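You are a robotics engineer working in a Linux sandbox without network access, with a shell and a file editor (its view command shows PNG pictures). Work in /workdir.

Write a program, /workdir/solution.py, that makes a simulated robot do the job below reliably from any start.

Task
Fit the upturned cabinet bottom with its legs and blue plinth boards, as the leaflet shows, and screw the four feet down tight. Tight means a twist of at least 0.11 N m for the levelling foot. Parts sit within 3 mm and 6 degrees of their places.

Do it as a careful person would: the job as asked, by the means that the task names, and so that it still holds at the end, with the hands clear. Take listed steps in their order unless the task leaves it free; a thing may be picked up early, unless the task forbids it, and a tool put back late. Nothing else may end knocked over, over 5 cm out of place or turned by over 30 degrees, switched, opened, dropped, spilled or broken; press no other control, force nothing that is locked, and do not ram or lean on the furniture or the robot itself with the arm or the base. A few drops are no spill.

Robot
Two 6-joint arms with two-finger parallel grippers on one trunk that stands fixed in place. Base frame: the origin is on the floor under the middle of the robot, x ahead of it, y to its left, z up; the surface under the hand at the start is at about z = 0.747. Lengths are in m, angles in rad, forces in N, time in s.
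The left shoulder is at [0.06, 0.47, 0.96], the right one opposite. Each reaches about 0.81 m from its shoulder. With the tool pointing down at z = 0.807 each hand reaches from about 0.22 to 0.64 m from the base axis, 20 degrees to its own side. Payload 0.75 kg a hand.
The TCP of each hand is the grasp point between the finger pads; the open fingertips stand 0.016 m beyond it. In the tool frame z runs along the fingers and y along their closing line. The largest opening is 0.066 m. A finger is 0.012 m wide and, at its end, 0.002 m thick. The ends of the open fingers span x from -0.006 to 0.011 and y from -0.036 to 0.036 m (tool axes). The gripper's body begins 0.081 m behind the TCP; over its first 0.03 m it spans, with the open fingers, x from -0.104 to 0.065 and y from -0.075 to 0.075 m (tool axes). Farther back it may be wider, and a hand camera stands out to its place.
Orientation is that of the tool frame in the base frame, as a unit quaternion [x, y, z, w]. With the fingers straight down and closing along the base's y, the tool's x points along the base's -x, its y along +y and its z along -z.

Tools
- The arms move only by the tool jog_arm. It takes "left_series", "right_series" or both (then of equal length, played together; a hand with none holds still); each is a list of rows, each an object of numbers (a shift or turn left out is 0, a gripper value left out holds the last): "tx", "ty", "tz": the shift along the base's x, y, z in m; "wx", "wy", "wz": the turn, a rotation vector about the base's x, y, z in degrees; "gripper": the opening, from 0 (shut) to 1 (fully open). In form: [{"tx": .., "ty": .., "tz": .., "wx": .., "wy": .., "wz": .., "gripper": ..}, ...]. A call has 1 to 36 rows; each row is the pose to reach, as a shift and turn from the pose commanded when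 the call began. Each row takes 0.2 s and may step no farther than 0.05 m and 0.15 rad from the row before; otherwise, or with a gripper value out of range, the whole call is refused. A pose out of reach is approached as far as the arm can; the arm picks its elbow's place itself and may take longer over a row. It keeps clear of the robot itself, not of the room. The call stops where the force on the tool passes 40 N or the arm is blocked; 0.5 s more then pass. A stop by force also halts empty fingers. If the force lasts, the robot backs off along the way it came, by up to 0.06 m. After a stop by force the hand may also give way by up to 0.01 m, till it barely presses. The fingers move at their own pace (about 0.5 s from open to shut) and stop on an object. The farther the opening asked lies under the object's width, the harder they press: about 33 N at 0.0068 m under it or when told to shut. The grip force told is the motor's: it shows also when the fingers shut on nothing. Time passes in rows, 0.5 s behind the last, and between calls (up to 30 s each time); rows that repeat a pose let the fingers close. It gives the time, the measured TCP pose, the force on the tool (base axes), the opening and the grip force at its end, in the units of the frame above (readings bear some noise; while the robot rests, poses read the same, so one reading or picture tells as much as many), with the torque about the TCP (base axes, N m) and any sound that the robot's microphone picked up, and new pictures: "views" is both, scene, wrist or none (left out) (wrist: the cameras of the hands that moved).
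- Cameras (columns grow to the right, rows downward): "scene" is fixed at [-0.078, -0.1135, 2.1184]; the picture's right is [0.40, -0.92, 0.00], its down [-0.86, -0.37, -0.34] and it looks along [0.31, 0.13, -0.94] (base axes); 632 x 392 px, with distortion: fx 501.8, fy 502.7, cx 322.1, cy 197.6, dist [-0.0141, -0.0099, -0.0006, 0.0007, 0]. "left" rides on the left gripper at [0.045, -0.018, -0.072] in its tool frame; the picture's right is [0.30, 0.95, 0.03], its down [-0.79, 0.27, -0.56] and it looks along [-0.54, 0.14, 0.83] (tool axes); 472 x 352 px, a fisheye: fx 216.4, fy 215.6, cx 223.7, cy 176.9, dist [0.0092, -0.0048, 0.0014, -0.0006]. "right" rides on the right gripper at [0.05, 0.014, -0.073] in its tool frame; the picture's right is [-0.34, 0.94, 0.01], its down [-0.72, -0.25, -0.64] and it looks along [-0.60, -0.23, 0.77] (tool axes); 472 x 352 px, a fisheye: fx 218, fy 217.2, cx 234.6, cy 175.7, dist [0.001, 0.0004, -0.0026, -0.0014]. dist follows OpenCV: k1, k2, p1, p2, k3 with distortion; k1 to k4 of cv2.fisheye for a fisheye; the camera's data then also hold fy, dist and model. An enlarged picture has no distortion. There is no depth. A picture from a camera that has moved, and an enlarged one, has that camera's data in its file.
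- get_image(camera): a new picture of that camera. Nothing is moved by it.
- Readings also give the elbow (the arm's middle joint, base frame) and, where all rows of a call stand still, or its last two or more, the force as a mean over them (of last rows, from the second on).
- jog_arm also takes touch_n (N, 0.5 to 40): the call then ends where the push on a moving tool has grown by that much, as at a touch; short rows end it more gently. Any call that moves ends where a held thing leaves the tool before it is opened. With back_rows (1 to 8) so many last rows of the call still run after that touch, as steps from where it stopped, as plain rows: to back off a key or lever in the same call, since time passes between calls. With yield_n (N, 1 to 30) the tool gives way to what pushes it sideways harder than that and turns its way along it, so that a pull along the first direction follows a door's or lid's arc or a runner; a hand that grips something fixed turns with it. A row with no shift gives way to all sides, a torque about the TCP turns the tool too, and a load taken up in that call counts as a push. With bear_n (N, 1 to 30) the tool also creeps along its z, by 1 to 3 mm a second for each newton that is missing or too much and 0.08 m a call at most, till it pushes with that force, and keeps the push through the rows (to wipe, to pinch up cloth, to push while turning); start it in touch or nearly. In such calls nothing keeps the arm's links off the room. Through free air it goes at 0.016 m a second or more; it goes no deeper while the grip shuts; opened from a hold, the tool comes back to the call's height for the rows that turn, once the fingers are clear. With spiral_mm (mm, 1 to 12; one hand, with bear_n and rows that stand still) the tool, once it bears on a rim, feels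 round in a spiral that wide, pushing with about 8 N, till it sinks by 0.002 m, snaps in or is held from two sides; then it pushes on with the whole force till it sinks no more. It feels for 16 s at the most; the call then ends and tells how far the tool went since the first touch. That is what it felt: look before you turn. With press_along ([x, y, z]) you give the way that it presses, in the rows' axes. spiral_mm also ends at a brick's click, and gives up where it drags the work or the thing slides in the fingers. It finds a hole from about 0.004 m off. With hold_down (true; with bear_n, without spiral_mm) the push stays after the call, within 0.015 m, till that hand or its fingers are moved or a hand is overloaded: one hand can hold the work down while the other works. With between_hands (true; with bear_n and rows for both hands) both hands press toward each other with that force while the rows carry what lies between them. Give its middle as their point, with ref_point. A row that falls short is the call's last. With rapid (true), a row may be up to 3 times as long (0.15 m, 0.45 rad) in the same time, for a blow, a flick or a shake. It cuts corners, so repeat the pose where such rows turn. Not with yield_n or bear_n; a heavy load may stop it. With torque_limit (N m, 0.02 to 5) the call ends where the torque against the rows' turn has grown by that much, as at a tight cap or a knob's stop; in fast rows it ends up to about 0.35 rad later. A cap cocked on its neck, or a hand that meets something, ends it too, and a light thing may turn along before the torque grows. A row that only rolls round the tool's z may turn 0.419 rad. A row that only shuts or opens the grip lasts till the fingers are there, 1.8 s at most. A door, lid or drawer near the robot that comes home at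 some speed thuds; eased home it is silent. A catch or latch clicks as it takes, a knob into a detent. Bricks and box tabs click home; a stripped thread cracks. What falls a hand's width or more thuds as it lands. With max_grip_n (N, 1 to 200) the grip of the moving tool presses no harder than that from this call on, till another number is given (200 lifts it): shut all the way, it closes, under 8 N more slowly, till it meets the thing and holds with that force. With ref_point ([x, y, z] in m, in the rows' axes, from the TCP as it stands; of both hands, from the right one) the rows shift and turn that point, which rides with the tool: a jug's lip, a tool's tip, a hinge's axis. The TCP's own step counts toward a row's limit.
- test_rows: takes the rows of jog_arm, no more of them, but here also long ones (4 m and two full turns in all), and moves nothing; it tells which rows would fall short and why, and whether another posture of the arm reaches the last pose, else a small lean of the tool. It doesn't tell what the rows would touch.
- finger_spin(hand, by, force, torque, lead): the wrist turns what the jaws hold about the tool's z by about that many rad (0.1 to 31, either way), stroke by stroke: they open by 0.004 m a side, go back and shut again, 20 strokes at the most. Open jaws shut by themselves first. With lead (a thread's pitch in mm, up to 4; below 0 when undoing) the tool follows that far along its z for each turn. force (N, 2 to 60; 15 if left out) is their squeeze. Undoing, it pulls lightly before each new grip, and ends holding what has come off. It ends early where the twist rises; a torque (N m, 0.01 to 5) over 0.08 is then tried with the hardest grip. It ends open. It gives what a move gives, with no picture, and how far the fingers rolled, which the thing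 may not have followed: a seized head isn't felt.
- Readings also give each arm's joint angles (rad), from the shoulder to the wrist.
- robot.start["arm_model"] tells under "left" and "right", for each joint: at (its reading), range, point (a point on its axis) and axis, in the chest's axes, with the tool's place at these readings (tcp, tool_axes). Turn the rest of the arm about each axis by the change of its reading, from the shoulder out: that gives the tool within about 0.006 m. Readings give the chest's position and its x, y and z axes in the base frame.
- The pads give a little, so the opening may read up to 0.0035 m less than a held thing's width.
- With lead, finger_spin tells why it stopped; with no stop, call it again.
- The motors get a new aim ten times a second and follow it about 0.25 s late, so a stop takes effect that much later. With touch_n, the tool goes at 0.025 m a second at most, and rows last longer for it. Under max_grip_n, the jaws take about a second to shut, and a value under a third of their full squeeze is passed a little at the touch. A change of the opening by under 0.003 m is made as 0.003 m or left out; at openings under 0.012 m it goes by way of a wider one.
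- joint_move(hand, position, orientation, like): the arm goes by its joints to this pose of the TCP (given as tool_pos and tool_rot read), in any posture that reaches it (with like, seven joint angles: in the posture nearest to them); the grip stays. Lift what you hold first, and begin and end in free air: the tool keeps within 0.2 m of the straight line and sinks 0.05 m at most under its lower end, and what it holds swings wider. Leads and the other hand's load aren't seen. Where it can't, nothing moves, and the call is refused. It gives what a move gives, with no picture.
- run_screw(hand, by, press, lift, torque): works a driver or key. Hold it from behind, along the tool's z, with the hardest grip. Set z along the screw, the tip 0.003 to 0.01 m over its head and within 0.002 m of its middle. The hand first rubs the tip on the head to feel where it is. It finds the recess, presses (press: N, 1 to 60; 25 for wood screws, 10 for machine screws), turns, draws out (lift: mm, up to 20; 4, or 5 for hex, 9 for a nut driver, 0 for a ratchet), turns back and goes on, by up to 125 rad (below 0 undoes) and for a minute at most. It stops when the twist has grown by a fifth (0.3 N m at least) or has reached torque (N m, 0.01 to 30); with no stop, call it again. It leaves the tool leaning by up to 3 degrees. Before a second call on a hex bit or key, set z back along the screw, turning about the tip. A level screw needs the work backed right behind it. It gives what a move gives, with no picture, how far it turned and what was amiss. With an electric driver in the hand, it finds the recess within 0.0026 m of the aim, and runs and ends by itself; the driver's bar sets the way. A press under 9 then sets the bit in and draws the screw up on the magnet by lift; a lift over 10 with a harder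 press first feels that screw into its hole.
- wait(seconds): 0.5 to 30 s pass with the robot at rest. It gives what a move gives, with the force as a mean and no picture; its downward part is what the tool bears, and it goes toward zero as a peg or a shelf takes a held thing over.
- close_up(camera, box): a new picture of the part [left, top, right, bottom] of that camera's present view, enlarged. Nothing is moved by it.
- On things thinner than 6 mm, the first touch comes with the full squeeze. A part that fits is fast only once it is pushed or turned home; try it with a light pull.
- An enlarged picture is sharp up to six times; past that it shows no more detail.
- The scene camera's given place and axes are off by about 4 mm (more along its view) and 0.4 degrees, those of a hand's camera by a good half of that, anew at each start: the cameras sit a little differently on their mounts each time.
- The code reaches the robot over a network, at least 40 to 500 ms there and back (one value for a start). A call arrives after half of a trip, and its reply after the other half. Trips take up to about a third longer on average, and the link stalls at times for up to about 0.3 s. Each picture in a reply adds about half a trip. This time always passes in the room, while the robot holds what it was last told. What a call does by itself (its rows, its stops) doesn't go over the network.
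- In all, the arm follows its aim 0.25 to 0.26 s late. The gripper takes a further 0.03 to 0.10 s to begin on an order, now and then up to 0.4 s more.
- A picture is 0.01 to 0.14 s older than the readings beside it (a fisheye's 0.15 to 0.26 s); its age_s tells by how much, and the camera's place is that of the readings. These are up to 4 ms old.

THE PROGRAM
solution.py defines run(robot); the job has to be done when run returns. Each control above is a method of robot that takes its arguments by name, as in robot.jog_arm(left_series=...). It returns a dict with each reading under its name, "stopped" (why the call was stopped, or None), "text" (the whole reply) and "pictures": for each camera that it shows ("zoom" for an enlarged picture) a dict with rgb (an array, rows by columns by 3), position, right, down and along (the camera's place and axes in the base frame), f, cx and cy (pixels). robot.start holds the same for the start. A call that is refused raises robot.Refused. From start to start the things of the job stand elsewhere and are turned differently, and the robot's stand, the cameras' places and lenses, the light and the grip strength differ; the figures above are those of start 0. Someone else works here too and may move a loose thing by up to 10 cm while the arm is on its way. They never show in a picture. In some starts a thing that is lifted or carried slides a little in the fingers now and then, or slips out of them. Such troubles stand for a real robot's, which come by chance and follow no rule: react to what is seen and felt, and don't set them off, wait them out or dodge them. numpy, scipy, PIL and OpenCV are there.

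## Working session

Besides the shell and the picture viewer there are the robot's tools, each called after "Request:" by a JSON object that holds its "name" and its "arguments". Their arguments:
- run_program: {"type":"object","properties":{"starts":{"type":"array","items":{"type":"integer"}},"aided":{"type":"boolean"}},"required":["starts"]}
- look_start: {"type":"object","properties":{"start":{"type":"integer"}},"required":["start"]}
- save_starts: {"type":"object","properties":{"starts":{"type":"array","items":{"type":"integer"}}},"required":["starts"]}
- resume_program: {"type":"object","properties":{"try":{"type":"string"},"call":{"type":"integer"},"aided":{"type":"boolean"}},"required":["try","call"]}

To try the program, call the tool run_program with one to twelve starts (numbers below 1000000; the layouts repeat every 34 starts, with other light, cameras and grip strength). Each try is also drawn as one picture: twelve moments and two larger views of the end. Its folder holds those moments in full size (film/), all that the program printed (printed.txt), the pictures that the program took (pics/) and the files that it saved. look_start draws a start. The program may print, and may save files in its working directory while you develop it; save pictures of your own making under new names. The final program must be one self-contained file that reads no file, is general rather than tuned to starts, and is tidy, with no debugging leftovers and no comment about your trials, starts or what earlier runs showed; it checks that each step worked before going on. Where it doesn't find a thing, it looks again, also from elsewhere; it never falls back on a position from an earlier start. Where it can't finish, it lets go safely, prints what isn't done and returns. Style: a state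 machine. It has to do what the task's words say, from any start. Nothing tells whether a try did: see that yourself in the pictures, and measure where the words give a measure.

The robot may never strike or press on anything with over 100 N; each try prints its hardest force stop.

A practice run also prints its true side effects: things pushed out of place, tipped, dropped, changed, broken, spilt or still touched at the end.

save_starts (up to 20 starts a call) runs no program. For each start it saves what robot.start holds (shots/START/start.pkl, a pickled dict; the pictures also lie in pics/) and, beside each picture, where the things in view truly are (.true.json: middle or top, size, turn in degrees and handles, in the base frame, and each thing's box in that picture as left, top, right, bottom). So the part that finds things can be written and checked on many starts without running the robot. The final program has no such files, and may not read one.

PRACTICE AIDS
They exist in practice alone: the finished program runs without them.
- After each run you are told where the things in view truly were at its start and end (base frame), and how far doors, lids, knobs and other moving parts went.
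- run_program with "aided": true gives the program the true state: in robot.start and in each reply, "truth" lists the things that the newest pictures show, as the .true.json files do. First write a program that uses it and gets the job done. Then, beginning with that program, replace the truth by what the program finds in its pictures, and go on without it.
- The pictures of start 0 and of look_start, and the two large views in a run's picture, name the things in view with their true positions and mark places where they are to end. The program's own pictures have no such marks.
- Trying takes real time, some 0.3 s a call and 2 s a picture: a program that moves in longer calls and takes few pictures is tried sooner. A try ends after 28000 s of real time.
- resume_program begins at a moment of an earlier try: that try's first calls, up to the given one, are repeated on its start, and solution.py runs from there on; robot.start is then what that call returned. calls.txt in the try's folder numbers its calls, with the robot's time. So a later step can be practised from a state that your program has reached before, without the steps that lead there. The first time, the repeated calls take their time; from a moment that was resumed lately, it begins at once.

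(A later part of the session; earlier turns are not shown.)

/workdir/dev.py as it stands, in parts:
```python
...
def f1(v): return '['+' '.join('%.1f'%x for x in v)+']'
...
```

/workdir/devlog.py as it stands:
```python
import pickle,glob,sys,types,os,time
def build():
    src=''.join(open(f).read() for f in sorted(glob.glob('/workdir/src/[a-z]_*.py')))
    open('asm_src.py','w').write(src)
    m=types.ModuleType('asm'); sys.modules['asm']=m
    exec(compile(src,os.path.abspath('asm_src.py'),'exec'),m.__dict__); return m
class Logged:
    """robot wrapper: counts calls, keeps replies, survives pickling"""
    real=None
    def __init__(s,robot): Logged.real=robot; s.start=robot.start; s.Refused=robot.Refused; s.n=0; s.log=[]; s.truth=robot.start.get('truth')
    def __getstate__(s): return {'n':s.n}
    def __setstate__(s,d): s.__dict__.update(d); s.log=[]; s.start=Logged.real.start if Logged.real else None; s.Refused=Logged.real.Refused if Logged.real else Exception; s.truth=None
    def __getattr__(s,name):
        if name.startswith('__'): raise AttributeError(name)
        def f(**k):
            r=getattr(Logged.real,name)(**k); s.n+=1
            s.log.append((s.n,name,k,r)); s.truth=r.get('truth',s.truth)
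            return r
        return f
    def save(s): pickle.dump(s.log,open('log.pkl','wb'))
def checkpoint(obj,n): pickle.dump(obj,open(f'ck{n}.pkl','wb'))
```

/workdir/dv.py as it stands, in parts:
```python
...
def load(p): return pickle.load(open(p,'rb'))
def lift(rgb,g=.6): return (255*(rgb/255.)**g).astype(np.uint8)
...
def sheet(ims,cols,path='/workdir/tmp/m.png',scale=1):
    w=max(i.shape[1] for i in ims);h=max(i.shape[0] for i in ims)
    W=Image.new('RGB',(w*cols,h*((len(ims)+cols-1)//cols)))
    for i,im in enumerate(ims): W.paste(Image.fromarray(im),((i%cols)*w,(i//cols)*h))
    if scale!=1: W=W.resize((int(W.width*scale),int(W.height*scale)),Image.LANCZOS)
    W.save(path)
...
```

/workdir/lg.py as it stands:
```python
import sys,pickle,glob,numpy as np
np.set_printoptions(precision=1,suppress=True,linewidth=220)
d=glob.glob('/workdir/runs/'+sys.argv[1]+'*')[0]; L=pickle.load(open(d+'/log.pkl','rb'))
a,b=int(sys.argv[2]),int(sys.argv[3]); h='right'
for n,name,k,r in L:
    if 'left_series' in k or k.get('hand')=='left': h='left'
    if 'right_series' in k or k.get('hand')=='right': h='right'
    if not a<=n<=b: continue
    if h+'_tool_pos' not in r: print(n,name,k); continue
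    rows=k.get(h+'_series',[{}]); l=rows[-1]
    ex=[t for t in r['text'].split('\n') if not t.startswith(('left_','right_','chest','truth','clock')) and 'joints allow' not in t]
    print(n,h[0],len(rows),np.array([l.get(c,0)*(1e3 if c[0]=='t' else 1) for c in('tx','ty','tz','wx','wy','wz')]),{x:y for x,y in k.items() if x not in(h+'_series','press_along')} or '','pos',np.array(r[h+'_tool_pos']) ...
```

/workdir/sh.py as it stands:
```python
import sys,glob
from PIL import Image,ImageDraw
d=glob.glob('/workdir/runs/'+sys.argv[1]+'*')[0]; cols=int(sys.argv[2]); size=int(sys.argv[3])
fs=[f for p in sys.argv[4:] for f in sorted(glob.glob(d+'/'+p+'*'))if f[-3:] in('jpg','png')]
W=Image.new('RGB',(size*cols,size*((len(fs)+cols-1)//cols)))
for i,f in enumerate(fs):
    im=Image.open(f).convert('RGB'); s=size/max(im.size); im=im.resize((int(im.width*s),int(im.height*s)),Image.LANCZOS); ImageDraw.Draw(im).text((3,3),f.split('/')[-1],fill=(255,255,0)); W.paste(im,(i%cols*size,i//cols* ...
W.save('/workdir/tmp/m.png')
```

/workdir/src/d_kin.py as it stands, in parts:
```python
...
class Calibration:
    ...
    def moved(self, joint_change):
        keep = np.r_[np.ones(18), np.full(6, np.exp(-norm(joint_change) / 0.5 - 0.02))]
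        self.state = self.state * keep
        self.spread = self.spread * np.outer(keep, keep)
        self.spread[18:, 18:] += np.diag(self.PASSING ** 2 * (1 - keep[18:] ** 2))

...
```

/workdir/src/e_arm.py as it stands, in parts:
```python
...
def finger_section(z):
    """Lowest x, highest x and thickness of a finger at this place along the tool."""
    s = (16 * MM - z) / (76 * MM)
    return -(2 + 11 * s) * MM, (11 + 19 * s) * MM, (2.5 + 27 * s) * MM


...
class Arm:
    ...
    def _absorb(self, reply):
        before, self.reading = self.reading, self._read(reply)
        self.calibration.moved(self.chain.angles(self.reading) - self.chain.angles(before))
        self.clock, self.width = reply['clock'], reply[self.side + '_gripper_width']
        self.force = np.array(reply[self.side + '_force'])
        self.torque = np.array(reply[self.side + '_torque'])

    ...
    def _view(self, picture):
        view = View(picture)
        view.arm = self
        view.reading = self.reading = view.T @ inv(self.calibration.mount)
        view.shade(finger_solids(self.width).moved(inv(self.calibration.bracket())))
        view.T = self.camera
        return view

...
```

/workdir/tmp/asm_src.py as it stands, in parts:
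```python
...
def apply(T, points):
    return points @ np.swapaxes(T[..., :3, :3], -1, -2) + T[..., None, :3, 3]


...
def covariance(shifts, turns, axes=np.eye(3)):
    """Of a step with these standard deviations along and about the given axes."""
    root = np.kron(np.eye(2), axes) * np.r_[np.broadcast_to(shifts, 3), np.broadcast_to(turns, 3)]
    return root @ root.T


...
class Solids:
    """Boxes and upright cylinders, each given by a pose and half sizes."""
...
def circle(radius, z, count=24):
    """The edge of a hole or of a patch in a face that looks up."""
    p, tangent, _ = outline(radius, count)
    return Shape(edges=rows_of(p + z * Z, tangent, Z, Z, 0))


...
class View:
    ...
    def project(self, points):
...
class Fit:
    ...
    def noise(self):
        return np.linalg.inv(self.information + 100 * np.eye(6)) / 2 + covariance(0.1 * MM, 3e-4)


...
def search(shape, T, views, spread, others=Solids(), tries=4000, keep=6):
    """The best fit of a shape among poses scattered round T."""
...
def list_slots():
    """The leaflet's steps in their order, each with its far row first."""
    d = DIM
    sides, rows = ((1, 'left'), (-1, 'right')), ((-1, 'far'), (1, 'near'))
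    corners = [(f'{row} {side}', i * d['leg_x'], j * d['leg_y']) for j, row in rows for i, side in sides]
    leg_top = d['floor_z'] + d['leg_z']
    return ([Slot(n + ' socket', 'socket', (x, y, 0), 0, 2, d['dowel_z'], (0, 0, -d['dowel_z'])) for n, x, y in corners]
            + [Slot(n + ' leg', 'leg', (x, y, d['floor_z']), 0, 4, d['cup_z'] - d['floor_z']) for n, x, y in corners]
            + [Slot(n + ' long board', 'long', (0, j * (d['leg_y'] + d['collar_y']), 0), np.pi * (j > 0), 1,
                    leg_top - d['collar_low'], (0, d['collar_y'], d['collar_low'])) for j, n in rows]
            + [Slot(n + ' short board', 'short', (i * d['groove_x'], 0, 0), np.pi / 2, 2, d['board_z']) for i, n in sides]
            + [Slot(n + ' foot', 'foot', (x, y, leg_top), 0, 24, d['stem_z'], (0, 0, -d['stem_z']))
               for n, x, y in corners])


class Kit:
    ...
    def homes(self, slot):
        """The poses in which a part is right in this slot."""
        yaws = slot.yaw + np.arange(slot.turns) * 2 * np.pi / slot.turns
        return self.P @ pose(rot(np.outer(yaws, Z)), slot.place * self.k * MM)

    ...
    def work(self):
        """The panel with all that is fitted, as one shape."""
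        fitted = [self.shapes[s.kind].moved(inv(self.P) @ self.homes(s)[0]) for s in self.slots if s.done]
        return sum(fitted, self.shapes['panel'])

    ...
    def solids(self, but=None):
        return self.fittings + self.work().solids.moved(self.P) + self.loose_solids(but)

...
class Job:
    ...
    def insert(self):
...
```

Request:
{"name": "resume_program", "arguments": {"try": "020_start0", "call": 568, "aided": true}}

```text
start 0: the program ran to its end; ended at 1148 s after 121 calls; force stops 0; side effects: pb foot3 is still touched; picture: runs/021_start0/film.png
truly, at the start (base frame, m): leg socket middle [0.515, 0.449, 0.77], turned -85.0 degrees; square leg middle [0.553, 0.06, 0.794], turned -92.0 degrees; leg socket middle [0.305, 0.131, 0.778], turned -99.0 degrees; square leg middle [0.278, 0.242, 0.794], turned 98.0 degrees; leg socket middle [0.515, -0.21, 0.777], turned -133.0 degrees; square leg middle [0.515, -0.136, 0.794], turned 154.0 degrees; leg socket middle [0.267, -0.027, 0.778], turned 163.0 degrees; square leg middle [0.469, -0.136, 0.796], turned 81.0 degrees; long plinth board middle [0.463, 0.269, 0.794], turned -18.0 degrees; short plinth board middle [0.288, -0.247, 0.794], turned 171.0 degrees; long plinth board middle [0.431, 0.355, 0.794], turned -12.0 degrees; short plinth board middle [0.446, -0.273, 0.794], turned 171.0 degrees; levelling foot middle [0.264, -0.175, 0.776], turned -137.0 degrees; levelling foot middle [0.329, -0.185, 0.776], turned -9.0 degrees; levelling foot middle [0.297, -0.287, 0.772], turned -29.0 degrees; levelling foot middle [0.293, 0.055, 0.772], turned 106.0 degrees
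truly, at the end (base frame, m): leg socket middle [0.411, 0.15, 0.787], turned -99.0 degrees; square leg middle [0.404, 0.152, 0.817], turned -98.0 degrees; leg socket middle [0.486, 0.139, 0.788], turned -99.0 degrees; square leg middle [0.479, 0.144, 0.818], turned 173.0 degrees; leg socket middle [0.464, -0.008, 0.786], turned -99.0 degrees; square leg middle [0.384, 0.004, 0.815], turned 82.0 degrees; leg socket middle [0.388, 0.003, 0.785], turned 81.0 degrees; square leg middle [0.461, -0.004, 0.817], turned 172.0 degrees; long plinth board middle [0.385, 0.08, 0.81], turned -98.0 degrees; short plinth board middle [0.416, -0.035, 0.809], turned 173.0 degrees; long plinth board middle [0.481, 0.069, 0.809], turned 83.0 degrees; short plinth board middle [0.445, 0.185, 0.811], turned -7.0 degrees; levelling foot middle [0.264, -0.175, 0.776], turned -137.0 degrees; levelling foot middle [0.329, -0.185, 0.776], turned -9.0 degrees; levelling foot middle [0.297, -0.287, 0.772], turned -29.0 degrees; levelling foot middle [0.471, 0.149, 0.851], turned -68.0 degrees
 
tight #674 F [0.4 -0.6 2.8] M [-0.16 -0.01  0.49] w40.3   leg [489.0 137.0 813.0] {'yaw': 165.0, 'tilt': 0, 'foot_top_z': [0.778, 0.847]} | foot [490.0 137.0 847.0] {'yaw': -74.0, 'tilt': 0, 'foot_top_z': [0.834, 0.86]}
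turn 225 #675 F [3.9 -5.0 5.0] M [0.08 0.06 0.91] w40.7 z865.2 q6 0.995 
tight #676 F [3.9 -5.0 5.0] M [0.08 0.06 0.91] w40.7   leg [489.0 137.0 813.0] {'yaw': 164.0, 'tilt': 0, 'foot_top_z': [0.778, 0.847]} | foot [490.0 137.0 846.0] {'yaw': -75.0, 'tilt': 0, 'foot_top_z': [0.834, 0.859]}
turn 240 #677 F [6.7 -5.1 7.4] M [0.1  0.29 0.43] w40.3 z864.9 q6 1.270 
tight #678 F [6.7 -5.1 7.4] M [0.1  0.29 0.43] w40.3   leg [489.0 137.0 813.0] {'yaw': 165.0, 'tilt': 0, 'foot_top_z': [0.778, 0.847]} | foot [489.0 137.0 846.0] {'yaw': -74.0, 'tilt': 0, 'foot_top_z': [0.834, 0.859]}
turn 255 #679 F [0.1 -1.4 4.7] M [ 0.03 -0.04  0.96] w40.7 z864.5 q6 1.513 
tight #680 F [0.1 -1.4 4.7] M [ 0.03 -0.04  0.96] w40.7   leg [490.0 137.0 813.0] {'yaw': 164.0, 'tilt': 0, 'foot_top_z': [0.778, 0.847]} | foot [490.0 137.0 847.0] {'yaw': -75.0, 'tilt': 0, 'foot_top_z': [0.833, 0.86]}
turn 270 #681 F [1.0 0.6 2.2] M [-0.07 -0.13  0.46] w40.3 z864.5 q6 1.795 
tight #682 F [1.0 0.6 2.2] M [-0.07 -0.13  0.46] w40.3   leg [489.0 137.0 813.0] {'yaw': 165.0, 'tilt': 0, 'foot_top_z': [0.778, 0.847]} | foot [489.0 137.0 847.0] {'yaw': -74.0, 'tilt': 0, 'foot_top_z': [0.834, 0.859]}
turn 285 #683 F [4.1 -3.9 -0.2] M [-0.12 -0.02  1.  ] w40.7 z864.4 q6 2.040 
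tight #684 F [4.1 -3.9 -0.2] M [-0.12 -0.02  1.  ] w40.7   leg [489.0 137.0 813.0] {'yaw': 164.0, 'tilt': 0, 'foot_top_z': [0.778, 0.847]} | foot [489.0 137.0 847.0] {'yaw': -75.0, 'tilt': 0, 'foot_top_z': [0.834, 0.86]}
turn 300 #685 F [12.7 -9.4 0.5] M [ 0.14 -0.04  0.7 ] w39.6 z865.5 q6 2.309 
tight #686 F [12.7 -9.4 0.5] M [ 0.14 -0.04  0.7 ] w39.6   leg [488.0 138.0 813.0] {'yaw': 165.0, 'tilt': 3, 'foot_top_z': [0.778, 0.849]} | foot [486.0 138.0 847.0] {'yaw': -74.0, 'tilt': 3, 'foot_top_z': [0.833, 0.861]}
turn 315 #687 F [7.8 -5.2 1.5] M [-0.08 -0.09  0.35] w35.3 z867.3 q6 2.585 
tight #688 F [7.8 -5.2 1.5] M [-0.08 -0.09  0.35] w35.3   leg [484.0 139.0 815.0] {'yaw': 169.0, 'tilt': 8, 'foot_top_z': [0.778, 0.851]} | foot [480.0 141.0 848.0] {'yaw': -71.0, 'tilt': 8, 'foot_top_z': [0.831, 0.865]}
turn 330 #689 F [-0.7 0.0 0.5] M [0.05 0.01 0.05] w0.0 z868.8 q6 2.859 stopped in row 3 (left hand): the held thing left the tool; the commanded pose is now the measured one
12 done {'start_thread': 1} real 403
```

```bash
cd /workdir; sed "s/'foot_top_z'/z/g; s/'//g" runs/021_start0/printed.txt | cut -c1-230 | head -70
```

```text
above #575 F [0.2 -0.8 1.8] M [-0.05  0.08  0.09] w58.0   leg [489.0 137.0 813.0] {yaw: 169.0, tilt: 0, z: [0.778, 0.847]} | foot [489.0 137.0 853.0] {yaw: -31.0, tilt: 0, z: [0.84, 0.866]}
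  seen [1.4 -0.7 8.2 -0.0 0.4 30.2] expected 7.3
gripped [-1.5 0.9 -1.5 0.3 0.5 0.1] #578 F [-3.3 2.5 1.7] M [0.05 0.1  0.08] w40.7 z874.7 q6 -2.904 
wound #580 F [0.2 -1.0 -0.9] M [-0.14 -0.06  0.09] w40.7 z872.1 q6 2.850 
above #587 F [1.6 -1.1 2.1] M [0.   0.06 0.06] w57.6   leg [489.0 137.0 813.0] {yaw: 169.0, tilt: 0, z: [0.778, 0.847]} | foot [489.0 137.0 850.0] {yaw: 0.0, tilt: 0, z: [0.837, 0.863]}
  seen [1.6 -0.3 6.0 0.0 0.5 35.0] expected 6.0
gripped [-0.4 1.3 -2.1 0.3 0.2 -0.1] #590 F [-0.8 0.1 2.2] M [ 0.05  0.09 -0.07] w40.7 z871.9 q6 -2.901 
wound #592 F [-5.9 3.0 -2.4] M [-0.13 -0.07  0.11] w40.7 z869.6 q6 2.852 
above #599 F [-0.9 -0.4 2.1] M [-0.04  0.01  0.04] w58.0   leg [489.0 137.0 813.0] {yaw: 170.0, tilt: 0, z: [0.778, 0.847]} | foot [489.0 137.0 847.0] {yaw: 32.0, tilt: 0, z: [0.835, 0.86]}
  seen [1.6 -0.2 3.2 0.1 0.4 41.4] expected 3.9
gripped [-0.4 -0.3 -0.0 0.1 0.1 0.0] #602 F [-1.4 0.3 2.9] M [-0.09  0.05  0.05] w41.0 z871.2 q6 -2.904 
turn 15 #603 F [-1.2 -0.2 5.2] M [ 0.04 -0.03  0.08] w41.0 z871.0 q6 -2.646 
turn 30 #604 F [2.1 -2.1 7.0] M [0.06 0.24 0.11] w41.0 z870.9 q6 -2.389 
turn 45 #605 F [-3.2 1.2 4.2] M [-0.01  0.09  0.11] w41.0 z870.8 q6 -2.120 
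turn 60 #606 F [-9.5 5.6 2.3] M [-0.15 -0.02  0.08] w41.0 z870.7 q6 -1.855 
turn 75 #607 F [-2.8 0.9 5.2] M [0.15 0.16 0.12] w41.0 z870.6 q6 -1.599 
turn 90 #608 F [-9.7 7.1 4.2] M [-0.01  0.01  0.24] w41.0 z870.5 q6 -1.341 
turn 105 #609 F [-10.1 6.9 3.5] M [-0.04 -0.04  0.37] w41.0 z870.4 q6 -1.084 
tight #610 F [-10.1 6.9 3.5] M [-0.04 -0.04  0.37] w41.0   leg [490.0 137.0 813.0] {yaw: 167.0, tilt: 0, z: [0.778, 0.847]} | foot [490.0 137.0 847.0] {yaw: -73.0, tilt: 0, z: [0.834, 0.859]}
turn 120 #611 F [-9.2 5.3 2.9] M [-0.13 -0.09  0.24] w40.3 z870.3 q6 -0.821 
turn 135 #612 F [6.0 -3.5 5.5] M [0.1  0.16 0.74] w40.7 z869.7 q6 -0.571 
tight #613 F [6.0 -3.5 5.5] M [0.1  0.16 0.74] w40.7   leg [490.0 137.0 813.0] {yaw: 165.0, tilt: 0, z: [0.778, 0.847]} | foot [489.0 137.0 847.0] {yaw: -74.0, tilt: 0, z: [0.834, 0.859]}
turn 150 #614 F [-5.5 4.7 2.3] M [-0.14 -0.03  0.31] w40.3 z869.5 q6 -0.297 
tight #615 F [-5.5 4.7 2.3] M [-0.14 -0.03  0.31] w40.3   leg [489.0 137.0 813.0] {yaw: 167.0, tilt: 0, z: [0.778, 0.847]} | foot [489.0 137.0 847.0] {yaw: -73.0, tilt: 0, z: [0.834, 0.859]}
turn 165 #616 F [-3.8 2.2 3.0] M [-0.05 -0.09  0.74] w40.7 z869.6 q6 -0.053 
tight #617 F [-3.8 2.2 3.0] M [-0.05 -0.09  0.74] w40.7   leg [490.0 137.0 813.0] {yaw: 165.0, tilt: 1, z: [0.778, 0.848]} | foot [490.0 136.0 847.0] {yaw: -74.0, tilt: 1, z: [0.833, 0.86]}
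turn 180 #618 F [-4.8 3.9 2.1] M [-0.09 -0.01  0.28] w40.3 z869.6 q6 0.224 
turn 195 #619 F [3.5 -2.7 6.6] M [-0.07  0.07  0.77] w40.7 z869.2 q6 0.473 
tight #620 F [3.5 -2.7 6.6] M [-0.07  0.07  0.77] w40.7   leg [490.0 137.0 813.0] {yaw: 165.0, tilt: 0, z: [0.778, 0.847]} | foot [490.0 137.0 847.0] {yaw: -74.0, tilt: 0, z: [0.833, 0.86]}
turn 210 #621 F [-0.1 0.1 2.5] M [-0.05  0.02  0.27] w40.3 z869.0 q6 0.754 
turn 225 #622 F [2.7 -3.2 4.4] M [-0.05  0.01  0.92] w40.7 z867.9 q6 0.992 
tight #623 F [2.7 -3.2 4.4] M [-0.05  0.01  0.92] w40.7   leg [490.0 137.0 813.0] {yaw: 165.0, tilt: 0, z: [0.778, 0.847]} | foot [490.0 137.0 846.0] {yaw: -75.0, tilt: 0, z: [0.834, 0.859]}
turn 240 #624 F [-0.4 0.9 3.3] M [-0.09  0.03  0.48] w40.3 z867.9 q6 1.270 
tight #625 F [-0.4 0.9 3.3] M [-0.09  0.03  0.48] w40.3   leg [490.0 137.0 813.0] {yaw: 166.0, tilt: 0, z: [0.778, 0.847]} | foot [490.0 137.0 847.0] {yaw: -74.0, tilt: 0, z: [0.834, 0.86]}
turn 255 #626 F [2.0 -1.9 5.8] M [-0.09 -0.06  0.92] w40.7 z867.1 q6 1.516 
tight #627 F [2.0 -1.9 5.8] M [-0.09 -0.06  0.92] w40.7   leg [490.0 137.0 813.0] {yaw: 165.0, tilt: 0, z: [0.778, 0.847]} | foot [490.0 137.0 846.0] {yaw: -75.0, tilt: 0, z: [0.834, 0.859]}
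turn 270 #628 F [0.8 -1.1 2.2] M [-0.05 -0.03  0.45] w40.3 z867.1 q6 1.793 
tight #629 F [0.8 -1.1 2.2] M [-0.05 -0.03  0.45] w40.3   leg [490.0 137.0 813.0] {yaw: 165.0, tilt: 0, z: [0.778, 0.848]} | foot [490.0 137.0 847.0] {yaw: -74.0, tilt: 0, z: [0.834, 0.86]}
turn 285 #630 F [8.2 -5.3 5.8] M [0.15 0.07 0.91] w40.7 z866.6 q6 2.043 
tight #631 F [8.2 -5.3 5.8] M [0.15 0.07 0.91] w40.7   leg [490.0 137.0 813.0] {yaw: 165.0, tilt: 0, z: [0.778, 0.847]} | foot [490.0 137.0 847.0] {yaw: -75.0, tilt: 0, z: [0.834, 0.86]}
turn 300 #632 F [0.1 0.0 2.7] M [-0.01  0.03  0.5 ] w40.3 z866.6 q6 2.318 
tight #633 F [0.1 0.0 2.7] M [-0.01  0.03  0.5 ] w40.3   leg [490.0 137.0 813.0] {yaw: 165.0, tilt: 0, z: [0.778, 0.847]} | foot [490.0 137.0 847.0] {yaw: -74.0, tilt: 0, z: [0.834, 0.86]}
turn 315 #634 F [1.9 -2.5 2.8] M [0.02 0.11 1.16] w40.3 z866.4 q6 2.557 
tight #635 F [1.9 -2.5 2.8] M [0.02 0.11 1.16] w40.3   leg [489.0 137.0 813.0] {yaw: 164.0, tilt: 0, z: [0.778, 0.847]} | foot [489.0 137.0 847.0] {yaw: -75.0, tilt: 0, z: [0.834, 0.859]}
turn 330 #636 F [3.4 -3.3 5.1] M [-0.12 -0.06  0.72] w40.0 z866.7 q6 2.835 
tight #637 F [3.4 -3.3 5.1] M [-0.12 -0.06  0.72] w40.0   leg [488.0 138.0 813.0] {yaw: 165.0, tilt: 3, z: [0.778, 0.848]} | foot [486.0 139.0 847.0] {yaw: -74.0, tilt: 3, z: [0.833, 0.861]}
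above #643 F [2.2 -2.1 1.7] M [0.03 0.12 0.06] w58.0   leg [489.0 137.0 813.0] {yaw: 170.0, tilt: 0, z: [0.778, 0.847]} | foot [489.0 137.0 847.0] {yaw: -69.0, tilt: 0, z: [0.834, 0.86]}
  seen [1.3 -0.2 2.2 0.0 0.3 43.7] expected 1.1
gripped [-1.4 1.2 -2.1 0.4 0.3 -0.3] #646 F [-4.7 1.6 1.3] M [0.05 0.03 0.07] w40.0 z868.1 q6 -2.899 
turn 15 #647 F [-10.9 5.8 3.1] M [-0.06  0.    0.88] w40.7 z868.0 q6 -2.672 
tight #648 F [-10.9 5.8 3.1] M [-0.06  0.    0.88] w40.7   leg [490.0 137.0 813.0] {yaw: 165.0, tilt: 0, z: [0.778, 0.848]} | foot [490.0 137.0 847.0] {yaw: -75.0, tilt: 0, z: [0.834, 0.86]}
turn 30 #649 F [-0.1 -0.3 0.3] M [-0.13 -0.03  0.48] w40.3 z867.9 q6 -2.392 
tight #650 F [-0.1 -0.3 0.3] M [-0.13 -0.03  0.48] w40.3   leg [489.0 137.0 813.0] {yaw: 165.0, tilt: 0, z: [0.778, 0.847]} | foot [489.0 137.0 847.0] {yaw: -74.0, tilt: 0, z: [0.834, 0.86]}
turn 45 #651 F [-1.3 -1.0 0.3] M [0.05 0.02 0.91] w40.7 z867.8 q6 -2.149 
tight #652 F [-1.3 -1.0 0.3] M [0.05 0.02 0.91] w40.7   leg [490.0 137.0 813.0] {yaw: 165.0, tilt: 0, z: [0.778, 0.847]} | foot [490.0 137.0 847.0] {yaw: -75.0, tilt: 0, z: [0.834, 0.86]}
turn 60 #653 F [-9.9 7.6 2.7] M [-0.02 -0.08  0.42] w40.3 z867.6 q6 -1.868 
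tight #654 F [-9.9 7.6 2.7] M [-0.02 -0.08  0.42] w40.3   leg [489.0 137.0 813.0] {yaw: 165.0, tilt: 0, z: [0.778, 0.847]} | foot [490.0 137.0 847.0] {yaw: -74.0, tilt: 0, z: [0.834, 0.86]}
turn 75 #655 F [-6.8 4.4 1.1] M [-0.03 -0.03  0.93] w40.7 z867.3 q6 -1.627 
tight #656 F [-6.8 4.4 1.1] M [-0.03 -0.03  0.93] w40.7   leg [489.0 137.0 813.0] {yaw: 164.0, tilt: 0, z: [0.778, 0.847]} | foot [490.0 137.0 847.0] {yaw: -75.0, tilt: 0, z: [0.834, 0.86]}
turn 90 #657 F [-4.4 4.7 2.0] M [0.   0.02 0.51] w40.3 z867.1 q6 -1.350 
tight #658 F [-4.4 4.7 2.0] M [0.   0.02 0.51] w40.3   leg [489.0 137.0 813.0] {yaw: 165.0, tilt: 0, z: [0.778, 0.847]} | foot [489.0 137.0 847.0] {yaw: -74.0, tilt: 0, z: [0.834, 0.86]}
turn 105 #659 F [-0.4 -0.2 1.9] M [0.07 0.04 0.93] w40.7 z867.0 q6 -1.104 
tight #660 F [-0.4 -0.2 1.9] M [0.07 0.04 0.93] w40.7   leg [489.0 137.0 813.0] {yaw: 164.0, tilt: 0, z: [0.778, 0.847]} | foot [489.0 137.0 847.0] {yaw: -75.0, tilt: 0, z: [0.834, 0.859]}
turn 120 #661 F [-2.4 1.1 3.8] M [0.07 0.12 0.43] w40.3 z866.7 q6 -0.819 
tight #662 F [-2.4 1.1 3.8] M [0.07 0.12 0.43] w40.3   leg [489.0 137.0 813.0] {yaw: 166.0, tilt: 0, z: [0.778, 0.847]} | foot [489.0 137.0 847.0] {yaw: -74.0, tilt: 0, z: [0.834, 0.859]}
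turn 135 #663 F [-2.0 -0.2 1.9] M [-0.08 -0.07  0.94] w40.7 z866.2 q6 -0.581 
tight #664 F [-2.0 -0.2 1.9] M [-0.08 -0.07  0.94] w40.7   leg [489.0 137.0 813.0] {yaw: 164.0, tilt: 0, z: [0.778, 0.847]} | foot [490.0 137.0 847.0] {yaw: -75.0, tilt: 0, z: [0.834, 0.859]}
turn 150 #665 F [-4.0 2.3 0.4] M [-0.03  0.1   0.54] w40.7 z866.4 q6 -0.305 
tight #666 F [-4.0 2.3 0.4] M [-0.03  0.1   0.54] w40.7   leg [489.0 137.0 813.0] {yaw: 165.0, tilt: 0, z: [0.778, 0.847]} | foot [489.0 137.0 847.0] {yaw: -74.0, tilt: 0, z: [0.834, 0.86]}
turn 165 #667 F [-4.2 2.6 2.0] M [-0.02 -0.06  1.01] w40.3 z866.2 q6 -0.061 
```

```bash
cd /workdir; python lg.py 019_start21 406 428 | cut -c1-150; python lg.py 019_start21 524 545 | cut -c1-150; python sh.py 019_start21 2 900 s433_126 s443_130
```

```text
406 l 6 [ 0.4 -0.  -3.6  0.2  0.2  0.3]  pos [418.9 261.9 898.2] F [ 0.3 -1.   1.9] M [0.01, 0.06, 0.1] w 10.0 26N 
407 l 2 [-1.8 -2.1 -4.1  0.2  0.2  0.4]  pos [418.8 263.2 894.4] F [-1.9  1.5  3.8] M [-0.01, -0.09, -0.06] w 10.0 26N 
408 l 2 [-1.  -1.6 -4.  -0.2  0.2 -0.7]  pos [419.6 262.1 892.1] F [-0.6  1.7  5.1] M [0.07, -0.07, 0.07] w 10.2 26N 
409 l 2 [ 0.9  3.  -4.1  0.1  0.2  0.4]  pos [419.  262.2 888.2] F [-0.3  1.5  4.1] M [0.09, -0.26, 0.12] w 10.2 26N 
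410 l 2 [-0.4 -0.5 -4.   0.   0.  -0.1]  pos [419.3 261.9 885.1] F [0.9 0.3 5.9] M [0.12, -0.1, 0.1] w 10.2 26N 
411 l 2 [-0.1  0.3 -3.5  0.1  0.1  0. ]  pos [419.1 262.  880.9] F [ 0.3 -0.5  4.4] M [0.05, -0.09, 0.14] w 10.0 26N 
412 l 2 [-0.1 -0.5 -4.  -0.  -0.1 -0.1]  pos [418.6 262.3 876.4] F [0.  0.8 3.9] M [0.02, -0.09, 0.12] w 10.2 26N 
413 l 2 [ 0.4  0.4 -4.  -0.  -0.1  0.1]  pos [419.3 261.9 872.7] F [0.6 0.5 4.2] M [0.05, -0.09, 0.12] w 10.0 26N 
414 l 2 [ 0.1  0.5 -4.   0.   0.   0.1]  pos [419.  262.2 868.8] F [ 0.6 -1.3  4.2] M [0.05, -0.12, 0.09] w 10.0 26N 
415 l 2 [ 0.2  0.5 -4.   0.   0.   0.1]  pos [419.  262.2 865.2] F [ 0.4 -0.6  4.3] M [0.04, -0.06, 0.15] w 10.0 26N 
416 l 2 [-0.3 -0.3 -3.8  0.   0.  -0.1]  pos [419.  262.  861.4] F [ 0.9 -0.5  4.2] M [0.01, -0.12, 0.08] w 10.0 26N 
417 l 2 [ 0.2  0.4 -3.8  0.   0.   0.1]  pos [418.8 262.3 857.4] F [ 0.3 -0.9  5.3] M [0.02, -0.11, 0.08] w 10.0 26N 
418 l 2 [ 0. -0. -4. -0. -0. -0.]  pos [418.7 262.3 853.9] F [ 1.4 -0.7  6.2] M [0.01, 0.23, 0.04] w 10.0 26N 
419 l 2 [-0.1  0.1 -3.5  0.   0.  -0. ]  pos [420.1 262.2 853. ] F [-0.7 -0.3  9.7] M [0.08, 0.29, 0.02] w 10.0 26N 
420 l 2 [-3.8 -2.  -7.   0.4  0.6 -0.5]  pos [421.9 262.1 851.9] F [ 3.1  1.5 13.2] M [0.08, 0.23, 0.04] w 10.2 26N 
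421 l 2 [-2.1  1.3 -4.5  0.4  0.6 -0. ]  pos [423.1 263.  850.4] F [ 3.2  1.3 16.7] M [0.01, 0.16, 0.09] w 10.0 26N 
422 l 2 [-1.   0.6 -1.5  0.2  0.3 -0. ]  pos [417.5 263.6 840.7] F [ 3.4 -1.4  6.1] M [-0.09, 0.05, 0.02] w 10.3 26N 
423 l 2 [ 2.6 -1.6 -7.  -0.5 -0.8  0. ]  pos [416.5 262.7 831. ] F [ 2.9 -0.6  5.7] M [-0.05, 0.24, 0.01] w 10.0 26N 
424 l 2 [ 2.7  1.9 -7.  -0.2 -0.4  0.3]  pos [417.  262.4 826.5] F [-2.9  0.3 11. ] M [0.03, 0.22, 0.05] w 10.0 26N 
425 l 2 [ 0.4  1.1 -2.7  0.1  0.   0.1]  pos [417.1 262.4 826.4] F [-3.6  1.  15.6] M [0.13, 0.26, 0.08] w 10.0 26N 
426 l 2 [-1.5  0.4 -2.6  0.1  0.4  0.1]  pos [417.4 262.3 826.3] F [-2.   0.8 20.3] M [0.11, 0.21, 0.06] w 10.0 26N 
427 l 2 [-1.3  0.8 -2.5  0.2  0.3 -0. ]  pos [417.9 262.2 826.5] F [-5.1  2.1 21.7] M [0.04, 0.01, 0.06] w 10.0 25N 
428 l 2 [-1.2  0.7 -1.8  0.2  0.3 -0. ]  pos [418.1 262.2 826.1] F [-0.9 -0.3 22.2] M [0.12, 0.2, 0.03] w 10.0 26N 
524 r 6 [ 0.4 -0.6 -3.6 -0.5  0.2  0.2]  pos [430.3  59.1 898.4] F [0.6 1.1 1.7] M [-0.07, 0.07, -0.03] w 10.0 26N 
525 r 2 [-1.3  0.7 -4.6  0.1  0.4  0. ]  pos [430.   59.3 895.7] F [-1.2 -3.5  3.3] M [-0.11, -0.01, -0.04] w 10.0 26N 
526 r 2 [-0.2 -0.1 -4.  -0.1  0.1  0. ]  pos [431.2  60.1 894.6] F [0.2 0.1 4.6] M [-0.02, -0.27, -0.12] w 10.2 26N 
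527 r 2 [-0.5 -0.3 -4.1 -0.6  0.2  0.5]  pos [430.   60.  890.2] F [1.3 4.2 4.6] M [-0.08, -0.19, -0.15] w 10.2 26N 
528 r 2 [ 0.7 -0.1 -3.5  0.3 -0.2 -0.4]  pos [429.6  59.8 887.3] F [-3.5 -5.6  4.2] M [-0.07, -0.1, -0.04] w 10.0 26N 
529 r 2 [ 1.3 -1.2 -4.5  0.   0.3 -0.2]  pos [429.3  60.2 882.5] F [-1.4 -0.8  4.6] M [-0.08, -0.2, 0.0] w 10.0 26N 
530 r 2 [ 2.  -0.8 -3.5 -0.1 -0.3 -0. ]  pos [430.3  60.2 881.4] F [0.9 1.1 5.4] M [-0.14, -0.13, -0.08] w 10.0 26N 
531 r 2 [-4.2  2.  -4.5 -0.1  0.5  0.3]  pos [427.8  59.9 873.5] F [ -5.3 -11.9   3.5] M [0.1, -0.27, 0.01] w 10.0 26N 
532 r 2 [ 5.9 -2.5 -3.4  0.2 -0.5 -0.3]  pos [430.9  60.6 872.2] F [-0.7  2.1  5.1] M [-0.12, -0.1, -0.07] w 10.0 26N 
533 r 2 [-5.3  2.9 -4.1 -0.2  0.2  0.5]  pos [430.6  60.5 868.9] F [1.5 1.7 4.4] M [-0.11, -0.13, 0.01] w 10.0 26N 
534 r 2 [-0.8  0.3 -4.5  0.1  0.3  0. ]  pos [428.7  60.6 862.8] F [2.3 2.2 5. ] M [-0.13, 0.16, 0.04] w 10.0 26N 
535 r 2 [ 5.2 -2.8 -3.9  0.2 -0.2 -0.4]  pos [430.5  61.  861.4] F [ -4.4 -10.9   5.5] M [0.06, 0.11, 0.11] w 10.0 26N 
536 r 2 [-1.1 -0.  -4.1 -0.2  0.2  0.1]  pos [431.5  60.7 861. ] F [-5.1 -9.4  6.8] M [0.06, 0.1, 0.08] w 10.0 26N 
537 r 2 [-4.9  2.2 -4.1 -0.3  0.3  0.4]  pos [433.4  60.8 859.4] F [4.8 4.6 9.5] M [-0.07, 0.08, 0.0] w 10.2 26N 
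538 r 2 [-0.6 -0.9 -4.1 -0.3  0.2 -0.1]  pos [432.5  59.4 853.8] F [-0.9 -5.8  6.7] M [0.15, 0.1, 0.11] w 10.2 26N 
539 r 2 [ 0.4  0.8 -3.9  0.2 -0.1  0.1]  pos [431.8  59.7 847.7] F [2.9 1.2 6.2] M [-0.13, 0.17, 0.01] w 10.0 26N 
540 r 2 [ 1.1  0.3 -3.5  0.1 -0.4  0.1]  pos [431.8  59.3 841.6] F [2.  1.8 5.4] M [-0.02, 0.19, 0.01] w 10.0 26N 
541 r 2 [ 0.5  0.6 -3.9  0.2 -0.2  0.1]  pos [432.   59.  835.8] F [1.7 0.8 4.9] M [-0.12, 0.19, 0.02] w 10.0 26N 
542 r 2 [ 0.4  0.6 -3.9  0.1 -0.1  0.1]  pos [432.4  59.  830.9] F [1.4 2.  5. ] M [-0.17, 0.18, 0.06] w 10.0 26N 
543 r 2 [ 0.2  0.4 -4.   0.1 -0.1  0.1]  pos [432.7  60.1 828.1] F [ 0.8 -0.4  5.1] M [-0.14, 0.11, 0.05] w 10.0 26N 
544 r 2 [-0.2 -0.2 -3.6 -0.1  0.1  0. ]  pos [432.8  60.5 828. ] F [1.2 0.1 6.9] M [-0.26, 0.17, -0.04] w 10.0 26N 
545 r 2 [-1.4 -0.7 -4.  -0.2  0.5 -0.1]  pos [432.9  60.8 828. ] F [-0.3 -2.2  9.1] M [-0.21, -0.12, 0.05] w 10.2 26N 
```

View /workdir/tmp/m.png

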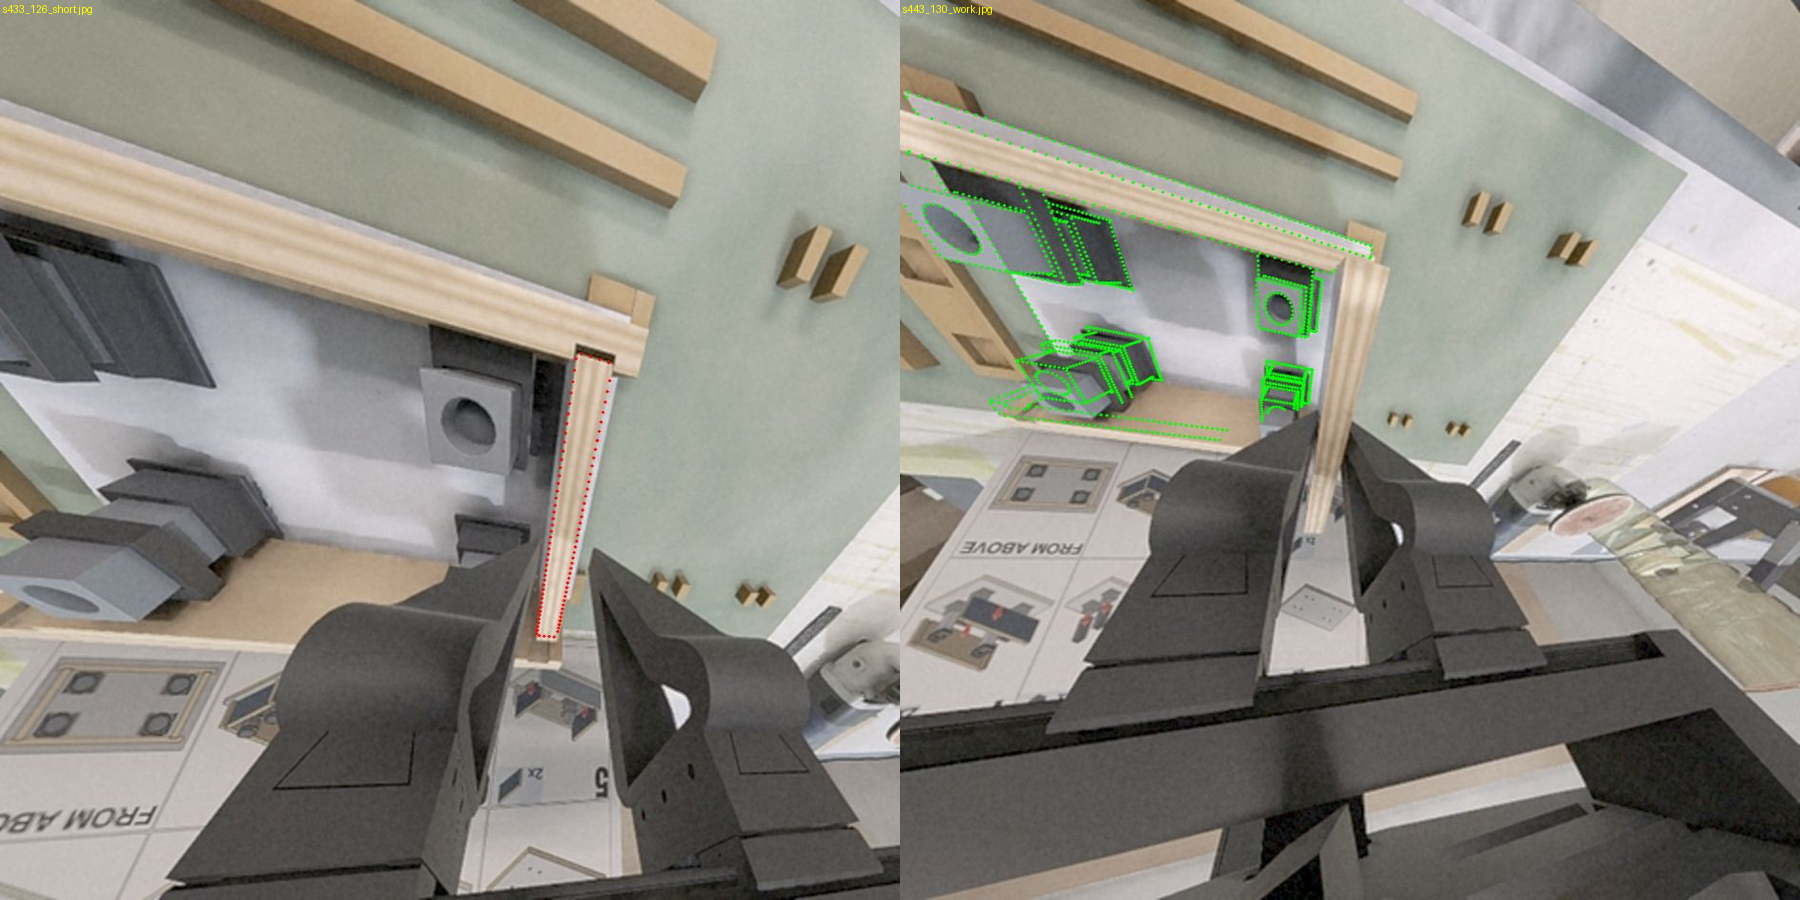

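```bash
cd /workdir; cat > off.py <<'E'
import sys,os; sys.path.insert(0,'/workdir'); os.chdir('/workdir/tmp')
from dev import *
def openrun(run,ck):
    R,j,name=pickle.load(open('/workdir/runs/%s/ck%d.pkl'%(run,ck),'rb')); return j
_logs={}
def log(run):
    if run not in _logs: _logs[run]={n:(name,k,r) for n,name,k,r in pickle.load(open('/workdir/runs/%s/log.pkl'%run,'rb'))}
    return _logs[run]
def views_at(j,run,n):
    L=log(run); ns=[n]
    while L[ns[0]-1][0]!='jog_arm': ns.insert(0,ns[0]-1)
    a=j.arm=j.arms[L[n][1]['camera']]; a._absorb(L[ns[0]-1][2])
    vs=[a._view(list(L[i][2]['pictures'].values())[0]) for i in ns]
    return vs
E
cat > tmp/g1.py <<'E'
import sys; sys.path.insert(0,'/workdir')
from off import *
import re
for run,ck in (('019_start21',388),('019_start0',468),('019_start25',449)):
    j=openrun(run,ck); kit=j.kit
    for s in kit.slots: s.done=s.kind in('socket','leg','long')
    txt=open('/workdir/runs/%s/trace.txt'%run).read(); txt=txt[txt.index('short board'):]
    ns=sorted({int(x) for x in re.findall(r'see work.*#(\d+)',txt)})[:6]
    print(run,kit.k)
    for n in ns:
        vs=views_at(j,run,n); a=j.arm
        held=Solids()
        if a.width<0.015: held=Solids.box((-.075,-.008,-.03),(.08,.008,.085)).moved(a.T)
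        j.fix(vs,held)
        o=[]
        for s in kit.slots[8:10]:
            s.done=False; others=kit.work().solids.moved(kit.P)+held; s.done=True
            H=kit.homes(s)[0]; f=search(kit.shapes['long'],H,vs,covariance([1.2*MM,1.5*MM,.3*MM],[.02,.003,.01],H[:3,:3]),others,tries=1000,keep=2)
            pts=np.array([[x,2,70] for x in(-112,112)])*kit.k*MM
            d=apply(inv(H)@f.T,pts)-pts; sd=np.sqrt(np.diag(np.kron(np.eye(2),H[:3,:3].T)@f.noise()@np.kron(np.eye(2),H[:3,:3])))*U
            o.append('%s %.2f %3d along %.1f inward %s sd %s'%(s.name[:4],f.score,f.count,d[0,0]*1e3,f1(d[:,1]*1e3),f1(sd[:2])))
        print(n,a.side[0],' | '.join(o))
E
python tmp/g1.py
```

```text
019_start21 0.9288273895821957
381 r far  0.56 306 along -0.3 inward [0.0 0.2] sd [1.3 7.1] | near 0.86  86 along -0.8 inward [-0.2 -1.2] sd [4.2 16.2]
402 l far  0.68 500 along -0.1 inward [-0.5 -0.4] sd [0.6 0.8] | near 0.71 399 along -0.3 inward [-0.2 -0.9] sd [0.4 0.5]
405 l far  0.66 445 along -0.5 inward [-0.5 -0.8] sd [0.6 0.8] | near 0.72 368 along -0.2 inward [-0.0 -0.8] sd [0.4 0.5]
433 l far  0.20 388 along -0.2 inward [-1.5 -1.0] sd [0.9 1.0] | near 0.66 323 along -1.5 inward [-0.8 0.7] sd [0.2 0.3]
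443 l far  0.30 475 along -0.3 inward [-1.4 -1.0] sd [1.1 1.5] | near 0.71 390 along -0.8 inward [-0.7 0.6] sd [0.4 0.4]
446 l far  0.36 458 along -0.5 inward [-1.0 -0.4] sd [1.1 1.5] | near 0.76 347 along -0.6 inward [-0.9 0.3] sd [0.5 0.5]
019_start0 0.9904151985875111
413 r far  0.61 214 along 0.1 inward [0.1 0.1] sd [3.2 10.4] | near 0.09  24 along -0.0 inward [-0.0 -0.0] sd [67.2 27.5]
435 l far  0.65 455 along 0.2 inward [0.2 -0.8] sd [1.0 0.8] | near 0.79 362 along -0.1 inward [-0.0 -0.2] sd [0.3 0.4]
438 l far  0.61 376 along 0.2 inward [-0.1 0.3] sd [1.2 0.8] | near 0.79 339 along -0.2 inward [0.0 -0.1] sd [0.3 0.4]
468 l far  0.54 266 along -0.1 inward [0.4 -0.4] sd [0.6 0.6] | near 0.66 325 along -0.4 inward [-0.3 0.3] sd [0.2 0.3]
483 r far  0.68 458 along -0.2 inward [0.6 -0.4] sd [0.9 0.8] | near 0.71 264 along -0.1 inward [-0.9 0.3] sd [0.5 0.5]
486 r far  0.67 312 along -0.0 inward [0.3 -0.7] sd [0.7 0.8] | near 0.84 175 along 0.1 inward [-0.9 0.1] sd [0.8 0.8]
019_start25 0.9315025322219398
396 r far  0.60 325 along 0.2 inward [-0.0 0.1] sd [1.5 6.2] | near 0.90  92 along -0.1 inward [-1.1 -0.4] sd [2.8 2.8]
416 l far  0.63 448 along -0.1 inward [0.4 -0.6] sd [1.0 0.9] | near 0.69 379 along -0.3 inward [-0.9 0.1] sd [0.3 0.3]
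419 l far  0.61 379 along -0.2 inward [0.1 -1.0] sd [1.0 0.9] | near 0.77 334 along -0.4 inward [-0.6 0.1] sd [0.3 0.4]
449 l far  0.61 308 along 0.3 inward [-0.0 -1.2] sd [0.4 0.5] | near 0.68 296 along -0.5 inward [-0.3 0.3] sd [0.2 0.3]
461 r far  0.61 600 along 0.4 inward [0.3 -0.4] sd [0.4 0.7] | near 0.67 425 along 0.6 inward [-1.0 0.3] sd [0.6 0.4]
464 r far  0.62 544 along 0.2 inward [0.4 -0.4] sd [0.5 0.7] | near 0.63 376 along 0.6 inward [-0.9 0.4] sd [0.5 0.4]
```

```bash
cd /workdir; cat > tmp/f1.py <<'E'
import sys; sys.path.insert(0,'/workdir')
from off import *
ims=[]
for run,ns in (('019_start0',(4,16)),):
    j=openrun(run,18) if os.path.exists('/workdir/runs/%s/ck18.pkl'%run) else openrun(run,sorted(int(f[2:-4]) for f in os.listdir('/workdir/runs/'+run) if f.startswith('ck'))[0])
    for s in (j.sightings[0],j.sightings[-2]):
        v=s[0]; a=v.arm; v.T=a.calibration.mount; z=4
        im=cv2.resize(lift(v.rgb,.45),None,fx=z,fy=z,interpolation=cv2.INTER_CUBIC)
        for zz in np.arange(16,-41,-4)*MM:
            x0,x1,t=finger_section(zz)
            for sd in(-1,1):
                for x,y,c in((x0,0,(255,0,0)),(x1,0,(0,255,0)),(x1,t,(0,0,255))):
                    u,w=v.project(np.array([x,sd*(.033+y),zz])); cv2.circle(im,(int((u+.5)*z),int((w+.5)*z)),2,c,-1)
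        ims.append(im[560:1300,100:1750])
sheet(ims,1)
E
python tmp/f1.py
```

```text
(no output)
```

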